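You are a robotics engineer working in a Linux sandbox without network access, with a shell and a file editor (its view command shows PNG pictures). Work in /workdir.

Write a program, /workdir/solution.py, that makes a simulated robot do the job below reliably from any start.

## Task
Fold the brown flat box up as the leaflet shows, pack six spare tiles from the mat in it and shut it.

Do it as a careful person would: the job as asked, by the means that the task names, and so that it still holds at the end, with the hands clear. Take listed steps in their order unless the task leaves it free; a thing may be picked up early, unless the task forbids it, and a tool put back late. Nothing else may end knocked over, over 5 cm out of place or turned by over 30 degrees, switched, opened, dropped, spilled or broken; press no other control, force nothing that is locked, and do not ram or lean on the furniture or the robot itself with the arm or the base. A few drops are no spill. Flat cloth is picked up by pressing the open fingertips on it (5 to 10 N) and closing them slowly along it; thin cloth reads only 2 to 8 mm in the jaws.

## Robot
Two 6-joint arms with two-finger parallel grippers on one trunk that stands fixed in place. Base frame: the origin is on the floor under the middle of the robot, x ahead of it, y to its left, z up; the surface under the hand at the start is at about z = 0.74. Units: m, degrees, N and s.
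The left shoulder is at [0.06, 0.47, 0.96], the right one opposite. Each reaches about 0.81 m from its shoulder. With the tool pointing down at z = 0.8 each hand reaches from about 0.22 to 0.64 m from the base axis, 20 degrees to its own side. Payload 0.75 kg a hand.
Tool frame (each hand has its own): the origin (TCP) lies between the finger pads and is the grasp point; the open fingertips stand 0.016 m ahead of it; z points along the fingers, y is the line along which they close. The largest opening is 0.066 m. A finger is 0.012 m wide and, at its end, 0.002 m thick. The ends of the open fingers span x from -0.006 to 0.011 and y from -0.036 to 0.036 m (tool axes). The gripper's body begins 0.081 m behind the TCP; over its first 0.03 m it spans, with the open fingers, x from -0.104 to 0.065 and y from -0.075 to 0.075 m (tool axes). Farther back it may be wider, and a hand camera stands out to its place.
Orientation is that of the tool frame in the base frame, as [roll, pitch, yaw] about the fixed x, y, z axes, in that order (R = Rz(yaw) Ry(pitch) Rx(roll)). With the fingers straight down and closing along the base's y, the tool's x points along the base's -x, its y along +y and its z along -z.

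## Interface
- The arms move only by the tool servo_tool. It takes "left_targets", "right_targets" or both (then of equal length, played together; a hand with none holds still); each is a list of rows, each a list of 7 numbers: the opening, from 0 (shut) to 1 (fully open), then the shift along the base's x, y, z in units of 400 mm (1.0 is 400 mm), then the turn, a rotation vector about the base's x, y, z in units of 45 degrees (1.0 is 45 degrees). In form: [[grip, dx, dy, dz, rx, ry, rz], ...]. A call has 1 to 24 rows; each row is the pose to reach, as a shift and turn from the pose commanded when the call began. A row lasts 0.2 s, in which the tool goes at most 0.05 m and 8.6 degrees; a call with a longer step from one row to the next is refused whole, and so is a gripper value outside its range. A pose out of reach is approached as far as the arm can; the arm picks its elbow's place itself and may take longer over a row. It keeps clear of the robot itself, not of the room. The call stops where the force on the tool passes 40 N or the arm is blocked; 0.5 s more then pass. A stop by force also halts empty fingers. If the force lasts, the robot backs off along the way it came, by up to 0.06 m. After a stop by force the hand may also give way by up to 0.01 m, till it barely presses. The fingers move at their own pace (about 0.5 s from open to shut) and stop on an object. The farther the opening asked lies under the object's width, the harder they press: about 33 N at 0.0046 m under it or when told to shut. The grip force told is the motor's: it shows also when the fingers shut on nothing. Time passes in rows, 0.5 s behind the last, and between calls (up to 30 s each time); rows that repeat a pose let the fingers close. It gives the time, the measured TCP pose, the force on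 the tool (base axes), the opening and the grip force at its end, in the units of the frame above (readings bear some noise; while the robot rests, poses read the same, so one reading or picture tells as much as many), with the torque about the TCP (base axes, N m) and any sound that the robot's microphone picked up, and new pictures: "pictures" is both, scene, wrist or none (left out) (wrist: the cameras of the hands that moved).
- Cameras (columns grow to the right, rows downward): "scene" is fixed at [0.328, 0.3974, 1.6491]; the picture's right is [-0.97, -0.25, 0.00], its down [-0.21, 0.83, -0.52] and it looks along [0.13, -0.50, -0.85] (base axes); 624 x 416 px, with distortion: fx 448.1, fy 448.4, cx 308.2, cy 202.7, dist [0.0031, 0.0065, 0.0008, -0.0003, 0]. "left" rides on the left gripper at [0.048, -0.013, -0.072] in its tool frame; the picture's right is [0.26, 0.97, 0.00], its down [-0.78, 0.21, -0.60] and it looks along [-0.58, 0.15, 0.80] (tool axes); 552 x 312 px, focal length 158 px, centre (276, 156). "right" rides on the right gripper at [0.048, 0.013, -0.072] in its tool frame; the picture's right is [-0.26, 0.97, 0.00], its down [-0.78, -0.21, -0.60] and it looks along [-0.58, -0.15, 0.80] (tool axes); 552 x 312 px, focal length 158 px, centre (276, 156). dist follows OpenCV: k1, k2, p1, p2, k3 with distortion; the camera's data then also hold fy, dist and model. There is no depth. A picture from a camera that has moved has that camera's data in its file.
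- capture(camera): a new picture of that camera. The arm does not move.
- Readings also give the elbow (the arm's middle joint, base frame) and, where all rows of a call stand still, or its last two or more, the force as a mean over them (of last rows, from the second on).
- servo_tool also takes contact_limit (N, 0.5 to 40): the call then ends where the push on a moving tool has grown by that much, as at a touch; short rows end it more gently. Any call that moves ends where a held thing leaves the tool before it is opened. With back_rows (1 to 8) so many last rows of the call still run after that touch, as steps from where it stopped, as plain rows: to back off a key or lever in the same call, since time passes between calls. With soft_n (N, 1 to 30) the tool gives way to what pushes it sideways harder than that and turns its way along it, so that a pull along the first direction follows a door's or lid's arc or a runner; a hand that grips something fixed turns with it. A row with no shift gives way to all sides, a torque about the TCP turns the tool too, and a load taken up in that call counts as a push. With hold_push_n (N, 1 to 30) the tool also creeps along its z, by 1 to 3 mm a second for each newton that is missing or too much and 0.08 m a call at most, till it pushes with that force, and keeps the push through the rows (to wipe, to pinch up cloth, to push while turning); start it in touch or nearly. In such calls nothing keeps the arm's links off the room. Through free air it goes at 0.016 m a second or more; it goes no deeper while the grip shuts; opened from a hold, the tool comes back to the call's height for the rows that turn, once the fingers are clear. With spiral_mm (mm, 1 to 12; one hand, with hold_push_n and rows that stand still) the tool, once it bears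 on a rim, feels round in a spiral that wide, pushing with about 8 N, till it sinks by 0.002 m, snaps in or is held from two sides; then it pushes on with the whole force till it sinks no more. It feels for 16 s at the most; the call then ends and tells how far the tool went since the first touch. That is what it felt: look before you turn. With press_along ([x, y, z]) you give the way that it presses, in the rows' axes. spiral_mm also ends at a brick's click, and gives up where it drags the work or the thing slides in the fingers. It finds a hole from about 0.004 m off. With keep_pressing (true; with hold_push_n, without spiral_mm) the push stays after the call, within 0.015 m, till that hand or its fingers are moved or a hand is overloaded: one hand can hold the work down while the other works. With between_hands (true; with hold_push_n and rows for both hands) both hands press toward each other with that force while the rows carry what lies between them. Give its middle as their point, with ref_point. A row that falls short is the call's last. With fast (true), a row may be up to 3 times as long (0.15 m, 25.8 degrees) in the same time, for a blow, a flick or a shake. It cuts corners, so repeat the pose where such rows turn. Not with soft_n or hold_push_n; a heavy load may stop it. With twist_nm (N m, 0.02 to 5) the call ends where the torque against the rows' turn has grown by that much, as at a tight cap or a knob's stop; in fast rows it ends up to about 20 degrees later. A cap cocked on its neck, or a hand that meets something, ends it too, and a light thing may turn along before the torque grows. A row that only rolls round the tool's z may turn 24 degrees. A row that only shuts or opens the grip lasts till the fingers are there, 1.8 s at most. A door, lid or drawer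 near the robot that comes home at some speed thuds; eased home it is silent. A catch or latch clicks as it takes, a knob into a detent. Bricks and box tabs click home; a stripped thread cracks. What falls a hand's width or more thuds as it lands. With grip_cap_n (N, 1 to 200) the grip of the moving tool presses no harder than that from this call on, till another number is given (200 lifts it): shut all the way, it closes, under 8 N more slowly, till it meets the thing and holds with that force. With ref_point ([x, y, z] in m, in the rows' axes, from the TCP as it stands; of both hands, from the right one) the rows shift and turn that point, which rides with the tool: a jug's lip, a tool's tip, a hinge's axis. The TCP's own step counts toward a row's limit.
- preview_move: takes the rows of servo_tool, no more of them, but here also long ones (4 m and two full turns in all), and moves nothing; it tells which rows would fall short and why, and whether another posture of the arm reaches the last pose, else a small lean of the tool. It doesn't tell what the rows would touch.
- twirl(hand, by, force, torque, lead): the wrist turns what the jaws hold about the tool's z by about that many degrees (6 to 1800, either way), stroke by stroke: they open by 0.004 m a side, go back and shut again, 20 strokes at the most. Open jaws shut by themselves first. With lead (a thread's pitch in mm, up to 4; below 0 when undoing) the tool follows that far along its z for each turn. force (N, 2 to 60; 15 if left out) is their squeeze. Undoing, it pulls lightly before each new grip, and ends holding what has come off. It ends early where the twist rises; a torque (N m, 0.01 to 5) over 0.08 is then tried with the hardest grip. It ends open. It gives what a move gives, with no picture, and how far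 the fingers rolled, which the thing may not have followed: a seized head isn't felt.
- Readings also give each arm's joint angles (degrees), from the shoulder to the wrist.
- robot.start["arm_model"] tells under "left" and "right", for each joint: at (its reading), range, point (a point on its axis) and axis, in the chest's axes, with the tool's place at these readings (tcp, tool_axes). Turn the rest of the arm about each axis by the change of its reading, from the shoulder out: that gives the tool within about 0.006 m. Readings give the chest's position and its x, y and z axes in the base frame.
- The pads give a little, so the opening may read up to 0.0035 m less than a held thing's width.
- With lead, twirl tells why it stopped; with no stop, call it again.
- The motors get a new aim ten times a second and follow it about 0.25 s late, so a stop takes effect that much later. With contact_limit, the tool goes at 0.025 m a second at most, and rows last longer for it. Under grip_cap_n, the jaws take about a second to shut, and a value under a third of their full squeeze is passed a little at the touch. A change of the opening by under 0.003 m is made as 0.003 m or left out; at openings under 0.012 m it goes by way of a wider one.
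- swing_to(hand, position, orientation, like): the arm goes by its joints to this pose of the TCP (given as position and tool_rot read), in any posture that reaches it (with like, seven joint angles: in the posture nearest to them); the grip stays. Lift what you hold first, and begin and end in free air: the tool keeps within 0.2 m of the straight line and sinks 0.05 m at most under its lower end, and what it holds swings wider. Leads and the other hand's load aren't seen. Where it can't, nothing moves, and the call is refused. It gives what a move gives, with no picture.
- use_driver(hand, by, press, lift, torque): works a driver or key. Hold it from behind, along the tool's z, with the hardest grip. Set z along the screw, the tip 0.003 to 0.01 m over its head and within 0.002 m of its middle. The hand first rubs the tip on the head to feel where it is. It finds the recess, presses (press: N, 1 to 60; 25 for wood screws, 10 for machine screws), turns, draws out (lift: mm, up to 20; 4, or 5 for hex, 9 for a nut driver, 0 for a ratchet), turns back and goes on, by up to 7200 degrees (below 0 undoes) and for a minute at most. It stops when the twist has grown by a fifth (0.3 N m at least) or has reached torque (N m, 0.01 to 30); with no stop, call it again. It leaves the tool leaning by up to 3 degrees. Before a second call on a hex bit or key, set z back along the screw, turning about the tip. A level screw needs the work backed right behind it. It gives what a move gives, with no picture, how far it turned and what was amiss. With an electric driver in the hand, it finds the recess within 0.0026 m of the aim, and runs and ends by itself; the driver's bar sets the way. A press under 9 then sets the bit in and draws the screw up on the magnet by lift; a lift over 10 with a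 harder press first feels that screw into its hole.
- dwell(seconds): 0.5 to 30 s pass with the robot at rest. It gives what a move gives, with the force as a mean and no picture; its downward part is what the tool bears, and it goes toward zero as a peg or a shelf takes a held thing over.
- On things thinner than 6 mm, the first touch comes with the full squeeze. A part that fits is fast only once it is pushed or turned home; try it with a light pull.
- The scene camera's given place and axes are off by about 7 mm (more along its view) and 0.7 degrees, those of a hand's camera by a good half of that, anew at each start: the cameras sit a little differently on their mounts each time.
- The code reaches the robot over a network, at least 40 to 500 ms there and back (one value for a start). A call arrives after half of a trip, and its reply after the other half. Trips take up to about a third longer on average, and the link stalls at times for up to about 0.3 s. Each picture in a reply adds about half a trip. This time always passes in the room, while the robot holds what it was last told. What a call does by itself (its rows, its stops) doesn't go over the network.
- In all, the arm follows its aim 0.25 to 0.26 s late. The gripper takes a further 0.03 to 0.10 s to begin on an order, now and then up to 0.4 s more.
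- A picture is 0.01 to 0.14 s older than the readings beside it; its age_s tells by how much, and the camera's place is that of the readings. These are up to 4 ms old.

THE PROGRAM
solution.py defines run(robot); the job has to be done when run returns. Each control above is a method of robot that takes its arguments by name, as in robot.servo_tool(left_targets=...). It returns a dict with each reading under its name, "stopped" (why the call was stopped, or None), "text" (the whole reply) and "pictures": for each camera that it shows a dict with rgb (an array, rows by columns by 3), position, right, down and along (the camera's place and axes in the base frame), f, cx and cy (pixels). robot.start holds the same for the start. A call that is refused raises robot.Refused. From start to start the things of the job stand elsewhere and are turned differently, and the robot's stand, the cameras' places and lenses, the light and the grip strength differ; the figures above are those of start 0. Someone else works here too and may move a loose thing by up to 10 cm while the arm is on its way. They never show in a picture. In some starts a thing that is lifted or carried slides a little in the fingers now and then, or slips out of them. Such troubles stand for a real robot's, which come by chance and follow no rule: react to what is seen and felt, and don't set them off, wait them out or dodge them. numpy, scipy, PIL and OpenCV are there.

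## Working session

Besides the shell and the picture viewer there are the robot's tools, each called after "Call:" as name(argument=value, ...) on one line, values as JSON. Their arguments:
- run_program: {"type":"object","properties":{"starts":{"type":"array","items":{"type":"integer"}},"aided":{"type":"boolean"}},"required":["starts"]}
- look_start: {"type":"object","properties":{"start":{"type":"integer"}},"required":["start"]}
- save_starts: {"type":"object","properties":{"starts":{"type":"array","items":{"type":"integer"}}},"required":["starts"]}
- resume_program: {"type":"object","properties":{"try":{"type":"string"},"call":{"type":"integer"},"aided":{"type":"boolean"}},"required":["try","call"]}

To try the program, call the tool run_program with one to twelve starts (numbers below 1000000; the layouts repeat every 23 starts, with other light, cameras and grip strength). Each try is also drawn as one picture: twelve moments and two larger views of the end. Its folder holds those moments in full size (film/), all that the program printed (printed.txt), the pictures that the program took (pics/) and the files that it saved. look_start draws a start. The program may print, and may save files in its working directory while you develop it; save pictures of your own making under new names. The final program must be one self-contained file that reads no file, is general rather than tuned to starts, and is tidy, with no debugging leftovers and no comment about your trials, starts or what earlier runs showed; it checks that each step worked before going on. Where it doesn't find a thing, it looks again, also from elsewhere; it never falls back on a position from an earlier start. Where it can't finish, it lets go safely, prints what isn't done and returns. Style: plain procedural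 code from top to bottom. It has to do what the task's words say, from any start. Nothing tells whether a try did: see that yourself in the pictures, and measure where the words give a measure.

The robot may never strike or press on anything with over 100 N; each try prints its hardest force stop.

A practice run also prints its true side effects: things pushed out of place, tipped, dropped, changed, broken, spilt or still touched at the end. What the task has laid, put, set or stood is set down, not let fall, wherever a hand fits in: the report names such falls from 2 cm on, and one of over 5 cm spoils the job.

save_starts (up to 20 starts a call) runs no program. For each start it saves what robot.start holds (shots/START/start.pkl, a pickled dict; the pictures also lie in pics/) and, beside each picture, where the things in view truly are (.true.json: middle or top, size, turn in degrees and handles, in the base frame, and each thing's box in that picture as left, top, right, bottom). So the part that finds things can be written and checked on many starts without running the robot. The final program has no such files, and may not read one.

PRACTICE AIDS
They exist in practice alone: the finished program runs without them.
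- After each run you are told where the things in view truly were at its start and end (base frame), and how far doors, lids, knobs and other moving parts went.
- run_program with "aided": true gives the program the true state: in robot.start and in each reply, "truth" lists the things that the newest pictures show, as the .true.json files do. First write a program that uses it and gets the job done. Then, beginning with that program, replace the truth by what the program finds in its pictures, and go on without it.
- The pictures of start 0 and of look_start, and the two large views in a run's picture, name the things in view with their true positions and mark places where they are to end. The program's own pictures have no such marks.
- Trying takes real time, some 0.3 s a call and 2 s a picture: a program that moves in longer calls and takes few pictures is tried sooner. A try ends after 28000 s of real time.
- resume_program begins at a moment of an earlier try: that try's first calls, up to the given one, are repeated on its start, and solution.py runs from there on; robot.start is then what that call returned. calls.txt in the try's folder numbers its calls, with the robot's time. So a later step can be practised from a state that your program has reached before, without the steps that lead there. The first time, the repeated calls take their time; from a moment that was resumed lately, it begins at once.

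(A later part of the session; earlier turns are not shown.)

View /workdir/v/a.png

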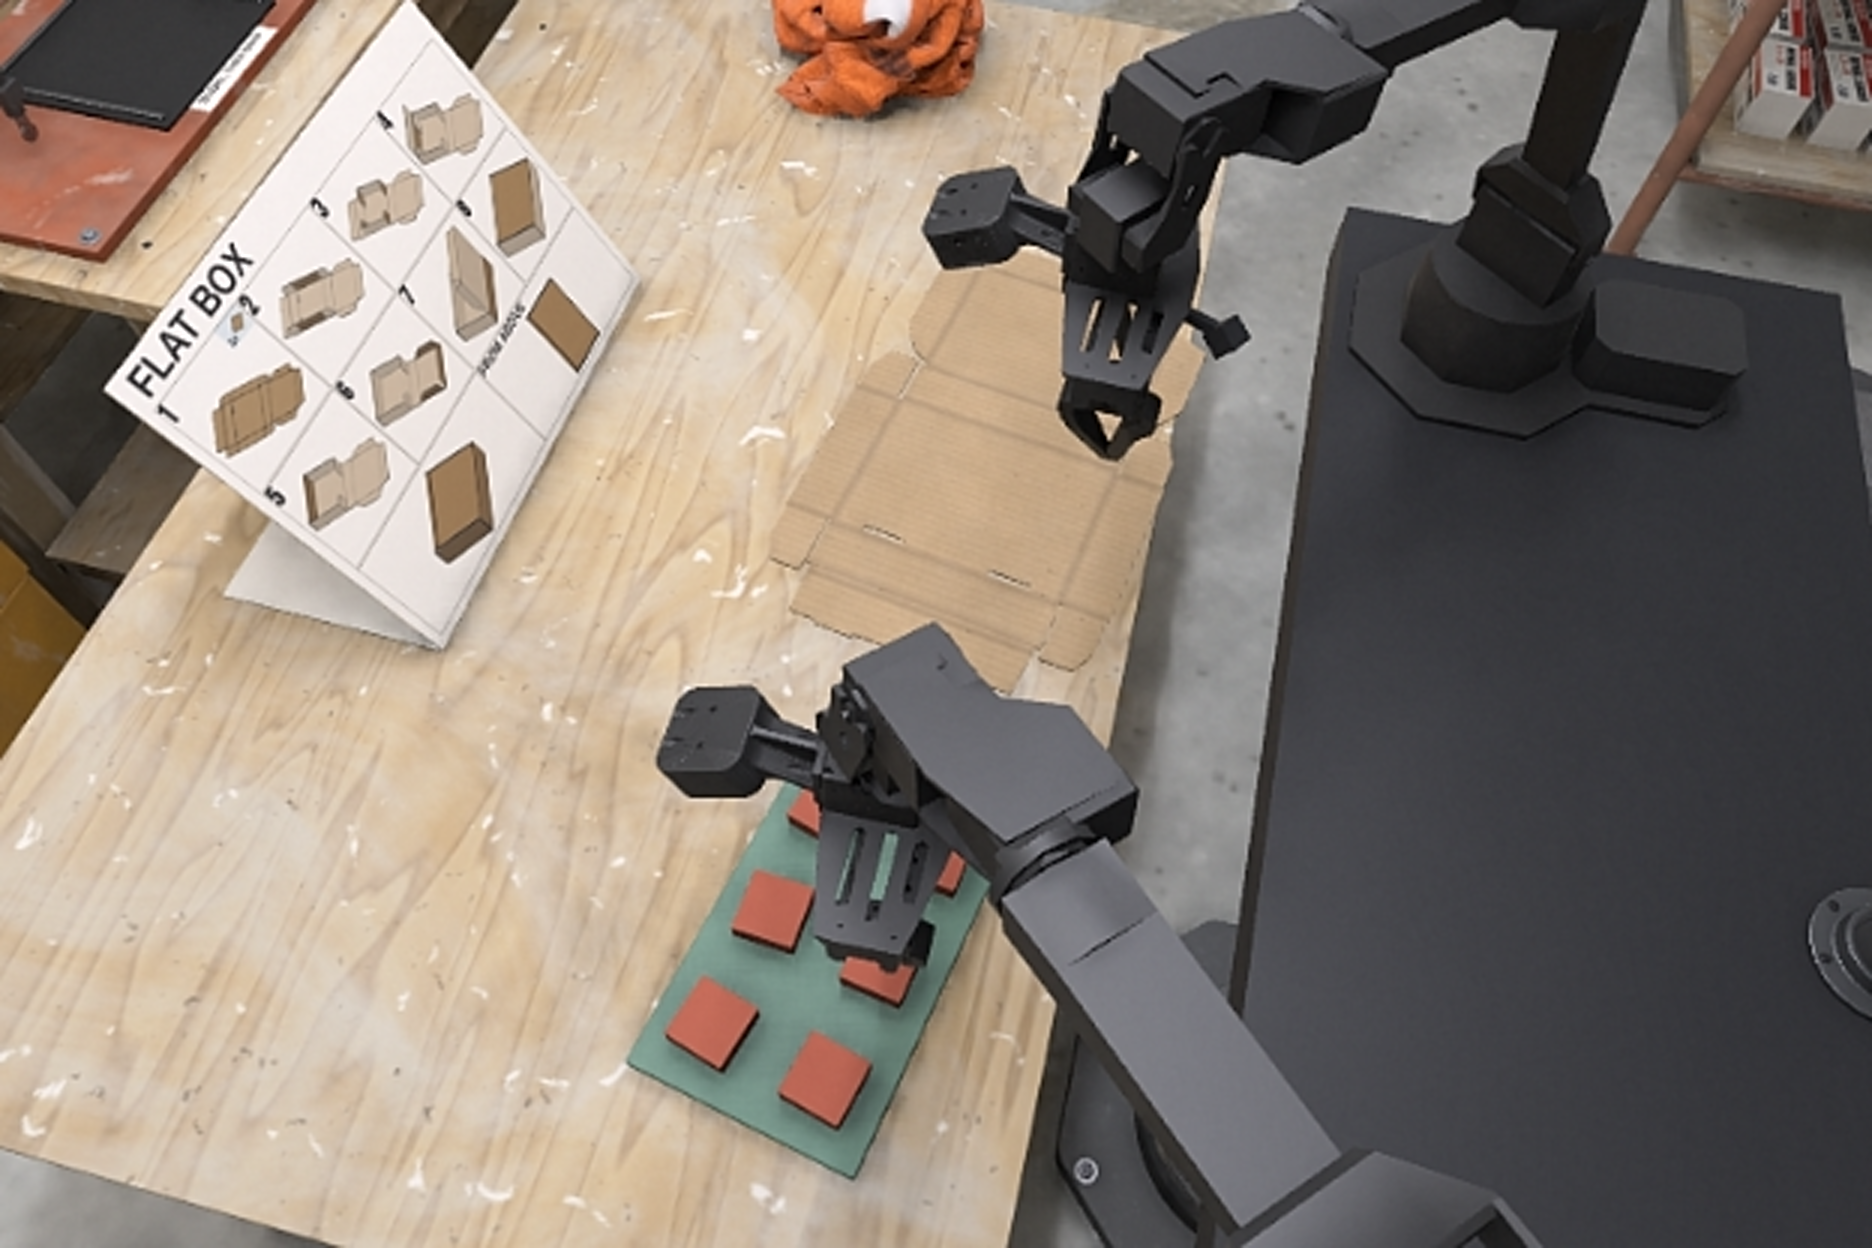

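View /workdir/v/b.png

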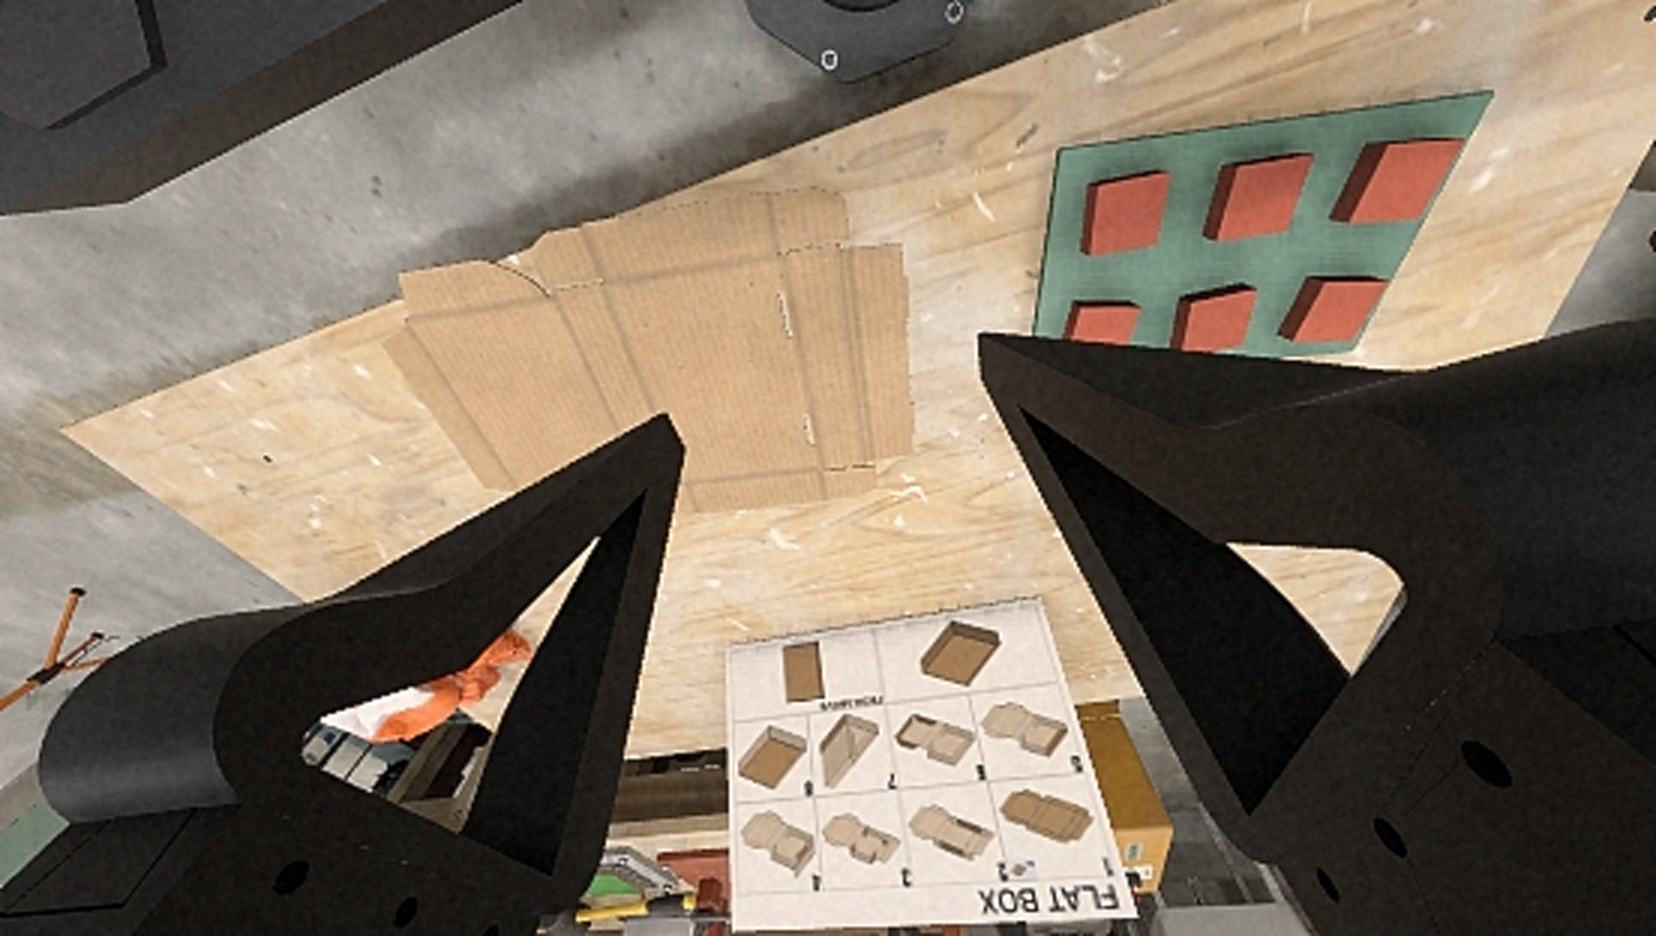

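View /workdir/v/sc0.png

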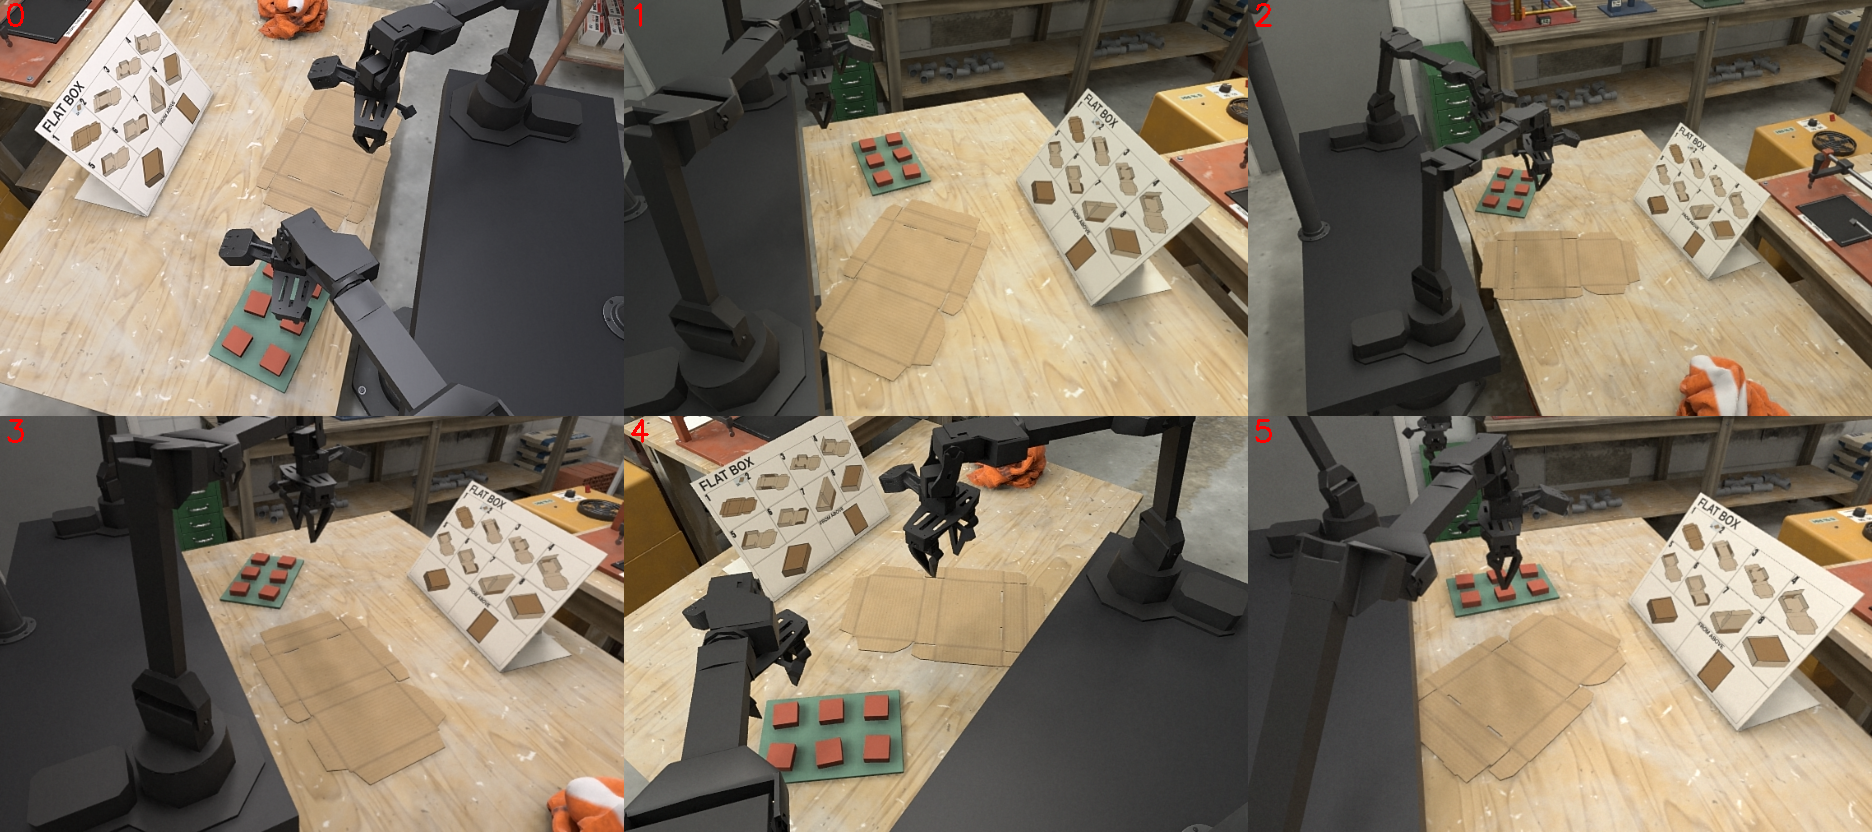

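View /workdir/v/sc1.png

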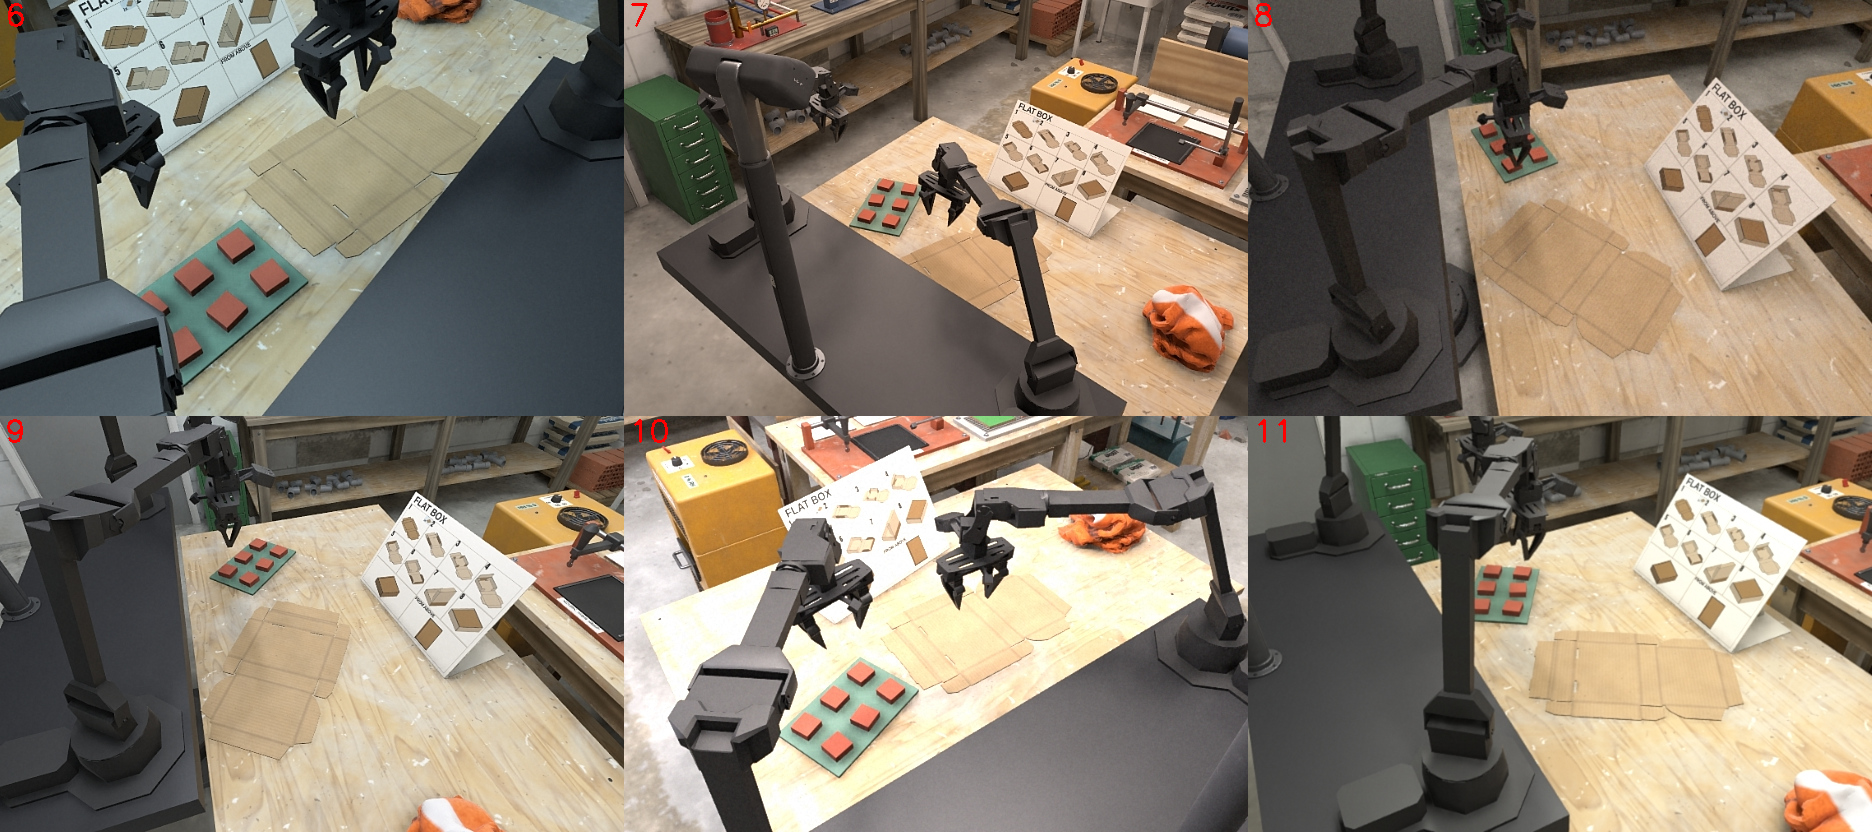

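View /workdir/v/sc2.png

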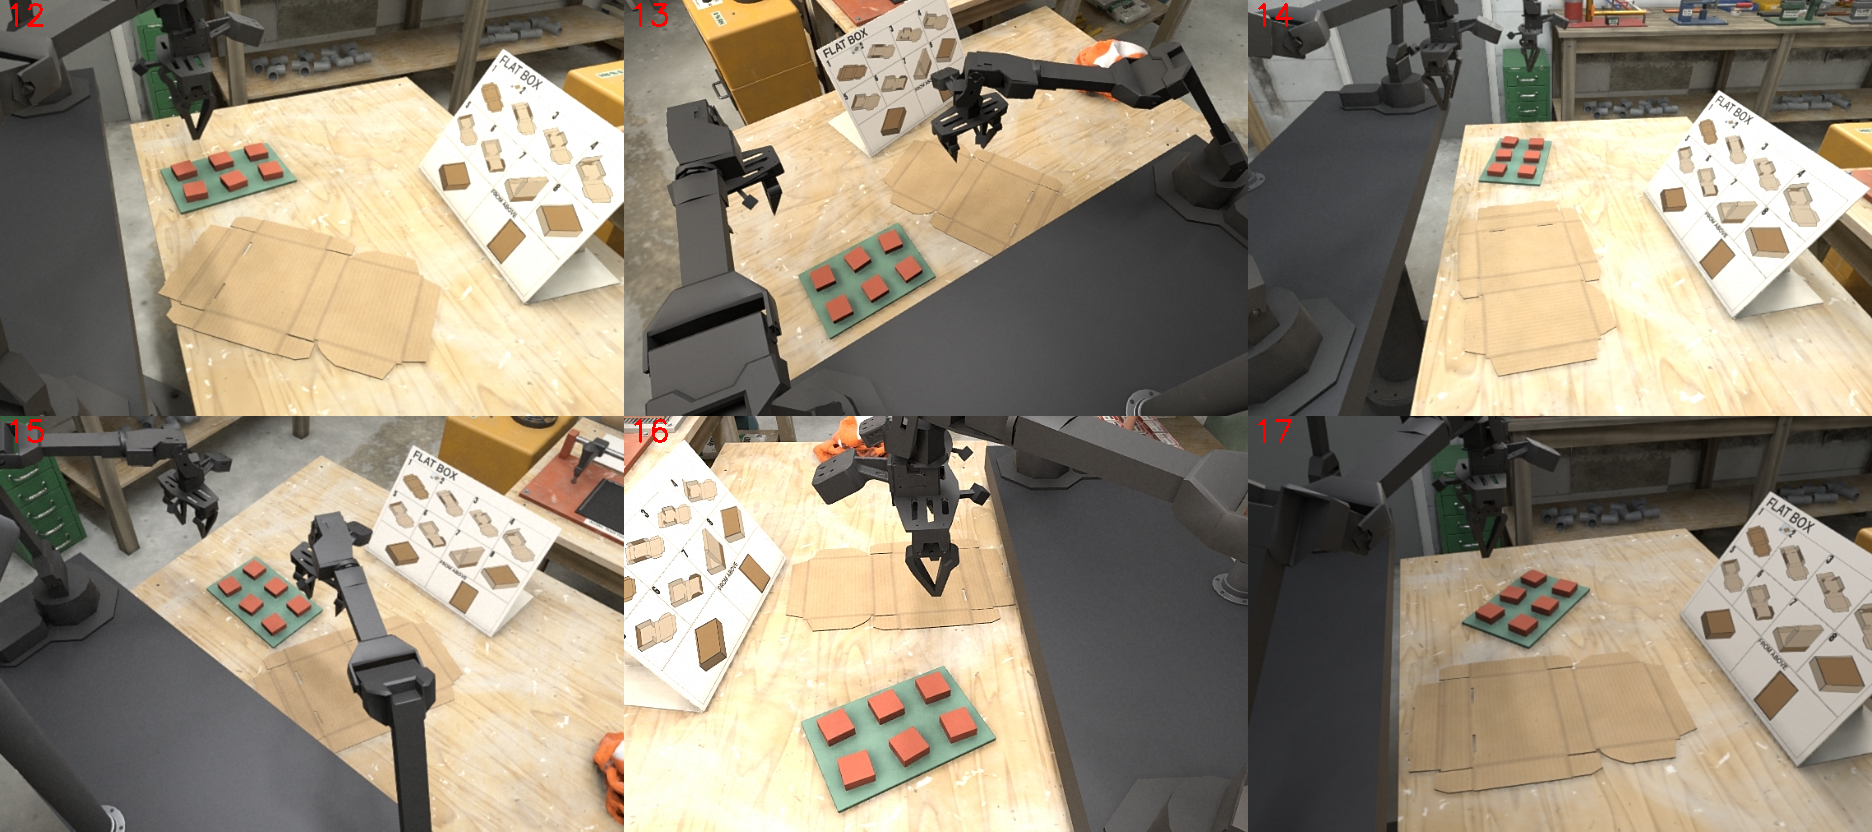

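View /workdir/v/sc3.png

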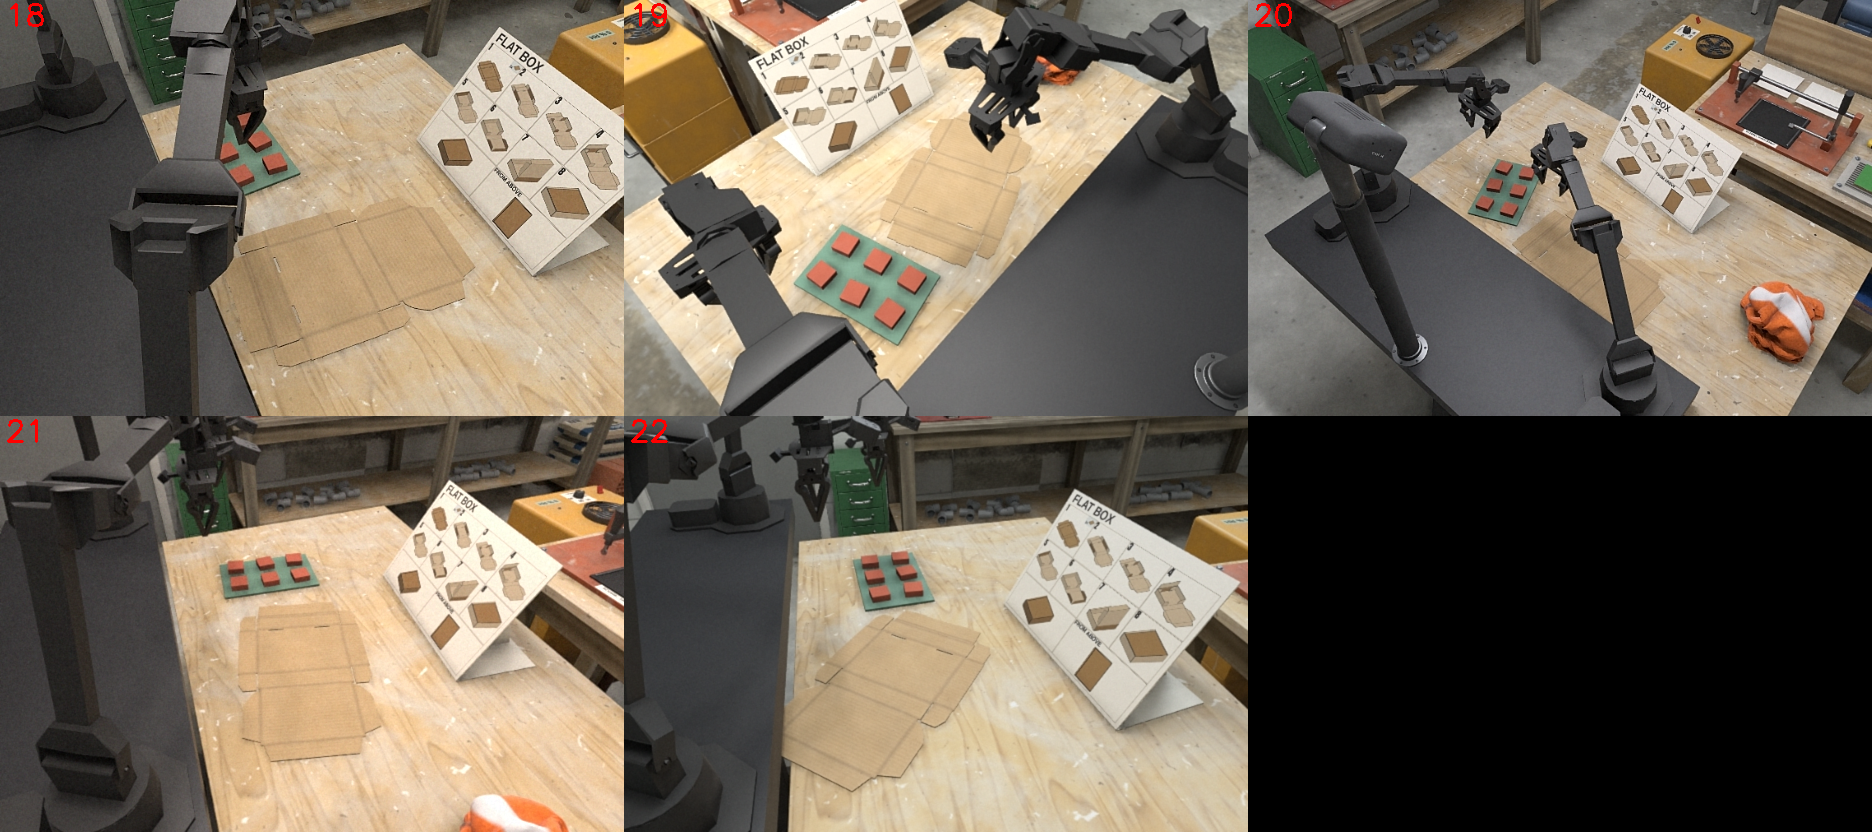

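```bash
cd /workdir; python3 -c "import mujoco; print(mujoco.__version__)"; python3 -c "
import json,pickle,glob
for s in range(23):
    T={}
    for c in ['scene','left','right']:
        for t in json.load(open(f'shots/{s}/pics/000_{c}.true.json'))['things']:
            T.setdefault(t['name'],t)
    b=T['brown flat box'];m=T.get('mat',{});t=T.get('spare tile',{})
    d=pickle.load(open(f'shots/{s}/start.pkl','rb'))
    print(s,b['centre'],b['size'],b['yaw'],T['brown flat box inside']['size'],'mat',m.get('centre'),m.get('yaw'),t.get('size'),d['pictures']['scene']['position'],d['pictures']['scene']['f'],len(T))
    for k in T:
        if k not in globals().setdefault('seen',set()): seen.add(k); print('   ',k)
"
```

```text
3.10.0
0 [0.436, -0.271, 0.741] [0.203, 0.148, 0.003] 171.0 [0.176, 0.111] mat [0.448, 0.131, 0.744] -11.0 [0.045, 0.045, 0.018] [0.328  0.3974 1.6491] 448.1 11
    brown flat box
    spare tile
    brown flat box inside
    mat
    brown flat box right front ear
    brown flat box right side
    brown flat box wall top
    brown flat box inner wall
    brown flat box front wall
    brown flat box right back ear
    brown flat box left front ear
1 [0.419, -0.244, 0.741] [0.203, 0.148, 0.003] 141.0 [0.176, 0.111] mat [0.423, 0.122, 0.744] 5.0 [0.045, 0.045, 0.018] [ 0.2774 -0.8533  1.4975] 411.1 11
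    brown flat box right lid wing
    brown flat box back wall
2 [0.391, -0.255, 0.741] [0.203, 0.148, 0.003] -108.0 [0.176, 0.111] mat [0.414, 0.111, 0.744] 148.0 [0.045, 0.045, 0.018] [ 0.0106 -1.3983  1.9051] 564.1 11
    brown flat box left side
    brown flat box left back ear
3 [0.39, -0.268, 0.741] [0.203, 0.148, 0.003] -178.0 [0.176, 0.111] mat [0.382, 0.115, 0.744] -38.0 [0.045, 0.045, 0.018] [ 0.0783 -0.8657  1.3693] 413.9 11
4 [0.347, -0.269, 0.741] [0.203, 0.148, 0.003] -61.0 [0.176, 0.111] mat [0.395, 0.141, 0.744] 131.0 [0.045, 0.045, 0.018] [-0.0123  0.3645  1.5604] 476.8 11
    brown flat box left lid wing
    brown flat box lid
5 [0.325, -0.078, 0.741] [0.203, 0.148, 0.003] -57.0 [0.176, 0.111] mat None None [0.045, 0.045, 0.018] [ 0.2575 -0.6652  1.3833] 441.0 11
6 [0.364, -0.171, 0.741] [0.203, 0.148, 0.003] 168.0 [0.176, 0.111] mat [0.382, 0.17, 0.744] 172.0 [0.045, 0.045, 0.018] [-0.0163  0.4188  1.532 ] 564.1 11
7 [0.306, -0.036, 0.741] [0.203, 0.148, 0.003] -108.0 [0.176, 0.111] mat None None [0.045, 0.045, 0.018] [-0.5969 -0.7197  1.9342] 564.1 11
8 [0.433, -0.313, 0.741] [0.203, 0.148, 0.003] -142.0 [0.176, 0.111] mat [0.407, 0.101, 0.744] 14.0 [0.045, 0.045, 0.018] [ 0.2883 -0.8373  1.5702] 414.8 11
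9 [0.426, -0.254, 0.741] [0.203, 0.148, 0.003] 145.0 [0.176, 0.111] mat [0.412, 0.132, 0.744] -47.0 [0.045, 0.045, 0.018] [ 0.2911 -0.8688  1.4818] 367.5 11
10 [0.47, -0.132, 0.741] [0.203, 0.148, 0.003] 179.0 [0.176, 0.111] mat [0.414, 0.195, 0.744] -160.0 [0.045, 0.045, 0.018] [-0.2959  0.4533  1.711 ] 564.1 11
11 [0.465, -0.266, 0.741] [0.203, 0.148, 0.003] -123.0 [0.176, 0.111] mat [0.386, 0.13, 0.744] -34.0 [0.045, 0.045, 0.018] [-0.089  -1.0465  1.5958] 564.1 11
12 [0.406, -0.203, 0.741] [0.203, 0.148, 0.003] -130.0 [0.176, 0.111] mat [0.414, 0.125, 0.744] -84.0 [0.045, 0.045, 0.018] [ 0.236  -0.8645  1.4415] 536.6 11
13 [0.328, -0.102, 0.741] [0.203, 0.148, 0.003] -62.0 [0.176, 0.111] mat None None [0.045, 0.045, 0.018] [-0.1104  0.3691  1.6325] 430.9 11
14 [0.416, -0.17, 0.741] [0.203, 0.148, 0.003] -175.0 [0.176, 0.111] mat [0.411, 0.218, 0.744] 168.0 [0.045, 0.045, 0.018] [ 0.4142 -0.8388  1.3399] 399.2 11
15 [0.339, -0.096, 0.741] [0.203, 0.148, 0.003] -116.0 [0.176, 0.111] mat [0.42, 0.206, 0.744] 175.0 [0.045, 0.045, 0.018] [-0.2067 -0.4754  1.8367] 564.1 11
16 [0.344, -0.164, 0.741] [0.203, 0.148, 0.003] -86.0 [0.176, 0.111] mat None None [0.045, 0.045, 0.018] [0.3722 0.7011 1.4222] 523.2 11
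17 [0.373, -0.13, 0.741] [0.203, 0.148, 0.003] -95.0 [0.176, 0.111] mat [0.463, 0.188, 0.744] 135.0 [0.045, 0.045, 0.018] [ 0.3045 -0.7388  1.35  ] 509.7 11
18 [0.379, -0.144, 0.741] [0.203, 0.148, 0.003] -96.0 [0.176, 0.111] mat [0.372, 0.246, 0.744] 3.0 [0.045, 0.045, 0.018] [ 0.1564 -0.5661  1.512 ] 476.1 11
19 [0.405, -0.042, 0.741] [0.203, 0.148, 0.003] -161.0 [0.176, 0.111] mat [0.397, 0.247, 0.744] 102.0 [0.045, 0.045, 0.018] [0.0384 0.4554 1.5838] 428.3 11
20 [0.332, -0.088, 0.741] [0.203, 0.148, 0.003] 176.0 [0.176, 0.111] mat [0.396, 0.245, 0.744] 112.0 [0.045, 0.045, 0.018] [-0.4645 -0.6798  2.1344] 564.1 11
21 [0.443, -0.14, 0.741] [0.203, 0.148, 0.003] 166.0 [0.176, 0.111] mat [0.452, 0.179, 0.744] 84.0 [0.045, 0.045, 0.018] [ 0.2097 -0.8328  1.4175] 432.2 11
22 [0.405, -0.144, 0.741] [0.203, 0.148, 0.003] 140.0 [0.176, 0.111] mat [0.425, 0.193, 0.744] 2.0 [0.045, 0.045, 0.018] [ 0.3081 -0.8581  1.359 ] 462.6 11
```

```bash
cd /workdir; cat > geo0.py <<'E'
import json,pickle,numpy as np
from collections import defaultdict
A=defaultdict(lambda: defaultdict(list))
for s in range(23):
    T={}
    for c in ['scene','left','right']:
        for t in json.load(open(f'shots/{s}/pics/000_{c}.true.json'))['things']:
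            T.setdefault(t['name'],t)
    b=T['brown flat box']; c=np.array(b['centre']); y=np.radians(b['yaw'])
    R=np.array([[np.cos(y),-np.sin(y),0],[np.sin(y),np.cos(y),0],[0,0,1]])
    for k,t in T.items():
        if 'pivot' in t:
            A[k]['c'].append((np.array(t['centre'])-c)@R); A[k]['p'].append((np.array(t['pivot'])-c)@R); A[k]['a'].append(np.array(t['axis'])@R/1000)
            A[k]['so'].append(np.array(t['shut_open'])/1000)
            if 'handles' in t: A[k]['h'].append((np.array(t['handles'][0])-c)@R)
        if 'top' in t: A[k]['top'].append((np.array(t['top'])-c)@R)
np.set_printoptions(precision=1,suppress=True)
for k in sorted(A):
    print(k,len(list(A[k].values())[0]),{a:1000*np.mean(v,0) for a,v in A[k].items()})
E
python3 geo0.py
python3 -c "
import pickle,cv2,numpy as np
out=[]
for s,q in [(4,[(66,65),(232,-2),(267,108),(143,184)]),(17,[(521,75),(660,160),(552,352),(432,197)]),(22,[(451,73),(622,158),(492,310),(380,191)]),(12,[(500,49),(650,140),(526,303),(419,165)])]:
    im=pickle.load(open(f'shots/{s}/start.pkl','rb'))['pictures']['scene']['rgb'][:,:,::-1]
    H=cv2.getPerspectiveTransform(np.float32(q),np.float32([(0,0),(900,0),(900,700),(0,700)]))
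    out.append(cv2.warpPerspective(im,H,(900,700),flags=cv2.INTER_CUBIC))
cv2.imwrite('v/a.png',np.vstack([np.hstack(out[:2]),np.hstack(out[2:])]))
"
```

```text
brown flat box back wall 17 {'c': array([-0.1, 95.6,  0. ]), 'p': array([ 0.1, 74.1,  0. ]), 'a': array([1., 0., 0.]), 'so': array([90.,  0.])}
brown flat box front wall 23 {'c': array([  0.2, -95.7,   0. ]), 'p': array([  0.2, -74.2,   0. ]), 'a': array([-1., -0.,  0.]), 'so': array([90.,  0.])}
brown flat box inner wall 17 {'c': array([   0.4, -145. ,    0. ]), 'p': array([   0.3, -124. ,    0. ]), 'a': array([-1., -0.,  0.]), 'so': array([90.,  0.]), 'h': array([   0.4, -158.3,    0. ])}
brown flat box inside 23 {'top': array([0.1, 1.7, 2. ])}
brown flat box left back ear 9 {'c': array([-122.8,   94.7,    0. ]), 'p': array([-123.7,   70.5,    0. ]), 'a': array([1., 0., 0.]), 'so': array([90.,  0.]), 'h': array([-114.1,  113.2,    0. ])}
brown flat box left front ear 14 {'c': array([-122.7,  -98.3,    0. ]), 'p': array([-123.4,  -70.9,    0. ]), 'a': array([-1., -0.,  0.]), 'so': array([90.,  0.]), 'h': array([-113.7, -119.2,    0. ])}
brown flat box left lid wing 4 {'c': array([-113.2,  189.4,    0. ]), 'p': array([-96.5, 186.3,   0. ]), 'a': array([-0.,  1.,  0.]), 'so': array([90.,  0.]), 'h': array([-123.9,  198.6,    0. ])}
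brown flat box left side 13 {'c': array([-123. ,   -0.2,    0. ]), 'p': array([-101.5,   -0.2,    0. ]), 'a': array([-0.,  1.,  0.]), 'so': array([90.,  0.])}
brown flat box lid 3 {'c': array([  0.1, 186.3,   0. ]), 'p': array([  0.3, 117.3,   0. ]), 'a': array([1., 0., 0.]), 'so': array([90.,  0.])}
brown flat box right back ear 11 {'c': array([123.1,  95.1,   0. ]), 'p': array([124. ,  70.7,   0. ]), 'a': array([1., 0., 0.]), 'so': array([90.,  0.]), 'h': array([118.9, 113.2,   0. ])}
brown flat box right front ear 14 {'c': array([123.3, -97.6,   0. ]), 'p': array([124. , -70.4,   0. ]), 'a': array([-1., -0.,  0.]), 'so': array([90.,  0.]), 'h': array([ 119.1, -118.4,    0. ])}
brown flat box right lid wing 3 {'c': array([114.6, 188.5,   0. ]), 'p': array([ 98.2, 185.9,   0. ]), 'a': array([-0., -1.,  0.]), 'so': array([90.,  0.]), 'h': array([125.2, 197.8,   0. ])}
brown flat box right side 16 {'c': array([123.2,   0.2,   0. ]), 'p': array([101.7,   0.2,   0. ]), 'a': array([ 0., -1.,  0.]), 'so': array([90.,  0.])}
brown flat box wall top 21 {'c': array([   0.3, -120.6,    0. ]), 'p': array([   0.4, -117.2,    0. ]), 'a': array([-1., -0.,  0.]), 'so': array([90.,  0.])}
```

View /workdir/v/a.png

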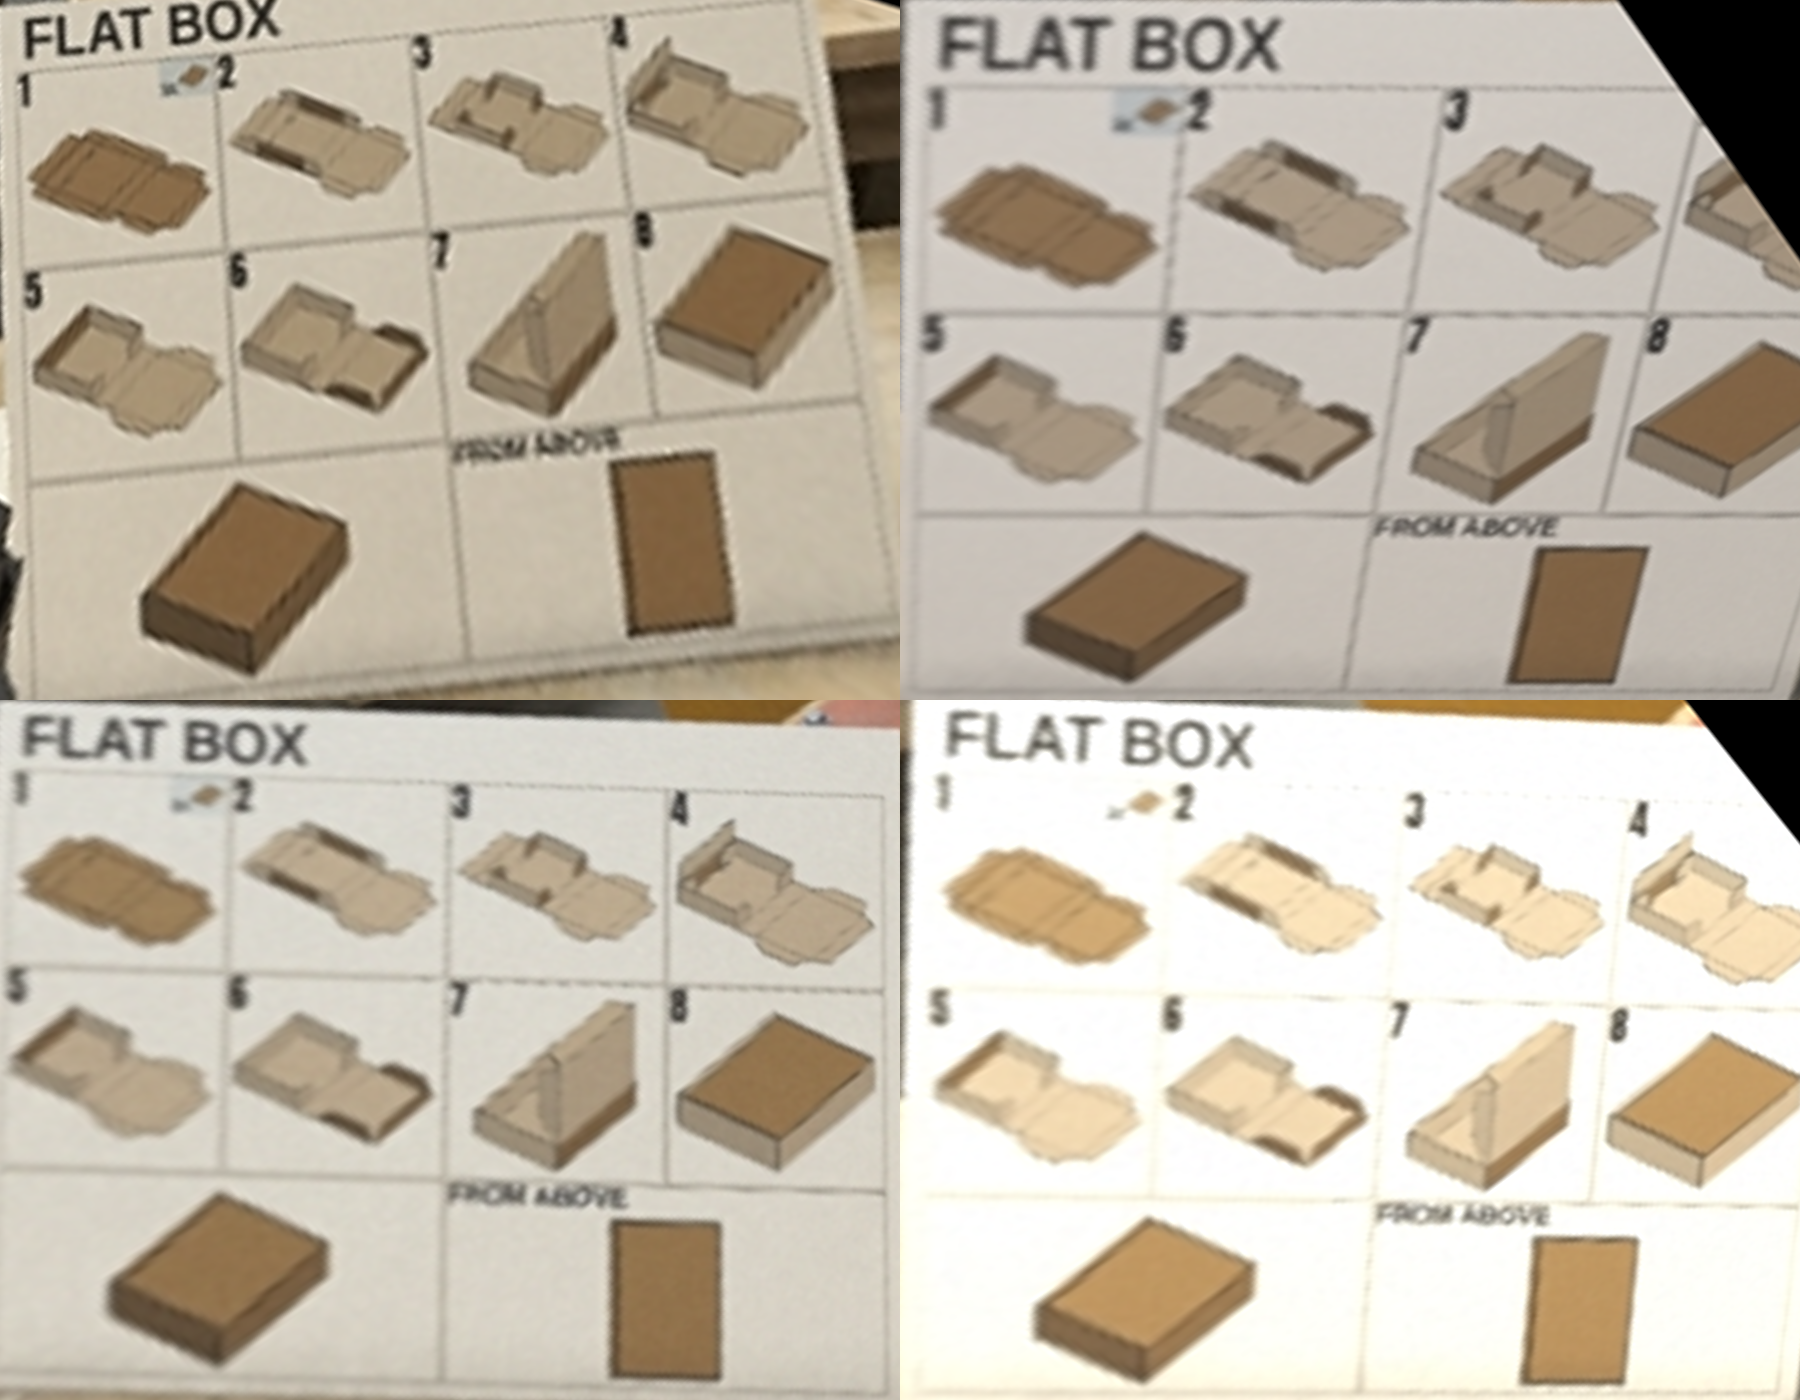

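```bash
cd /workdir; cat > solution.py <<'E'
import numpy as np, time, pickle, os
from scipy.spatial.transform import Rotation as Ro
def run(robot):
    print(os.getcwd(), [m for m in dir(robot) if not m.startswith('_')])
    s=robot.start
    print(s.keys())
    for t in s['truth']: print(t)
    def rows(g,d,n,r=(0,0,0)):
        return [[g,*(np.array(d)*k/n/0.4),*(np.array(r)*k/n/45)] for k in range(1,n+1)]
    r=robot.servo_tool(left_targets=rows(1,(0,0.12,0.05),8),right_targets=rows(1,(0.15,-0.14,-0.15),8),pictures='both')
    print(r['text']); print(r.keys())
    for t in r['truth']: print(t)
    r=robot.servo_tool(right_targets=rows(0,(0.0,0,-0.08),8),pictures='both')
    print(r['text'])
    r=robot.servo_tool(right_targets=rows(0,(-0.04,0,-0.1),10),contact_limit=5,pictures='both')
    print(r['text'])
    r=robot.servo_tool(right_targets=rows(0,(0,0,0),5),hold_push_n=8,keep_pressing=True,pictures='both')
    print(r['text'])
    r=robot.preview_move(right_targets=rows(0,(0.5,0,0.1),5))
    print(r)
    r=robot.dwell(seconds=2)
    print(r['text'])
    r=robot.capture(camera='right')
    print(r['text'],r.keys())
E
```

```text
(no output)
```

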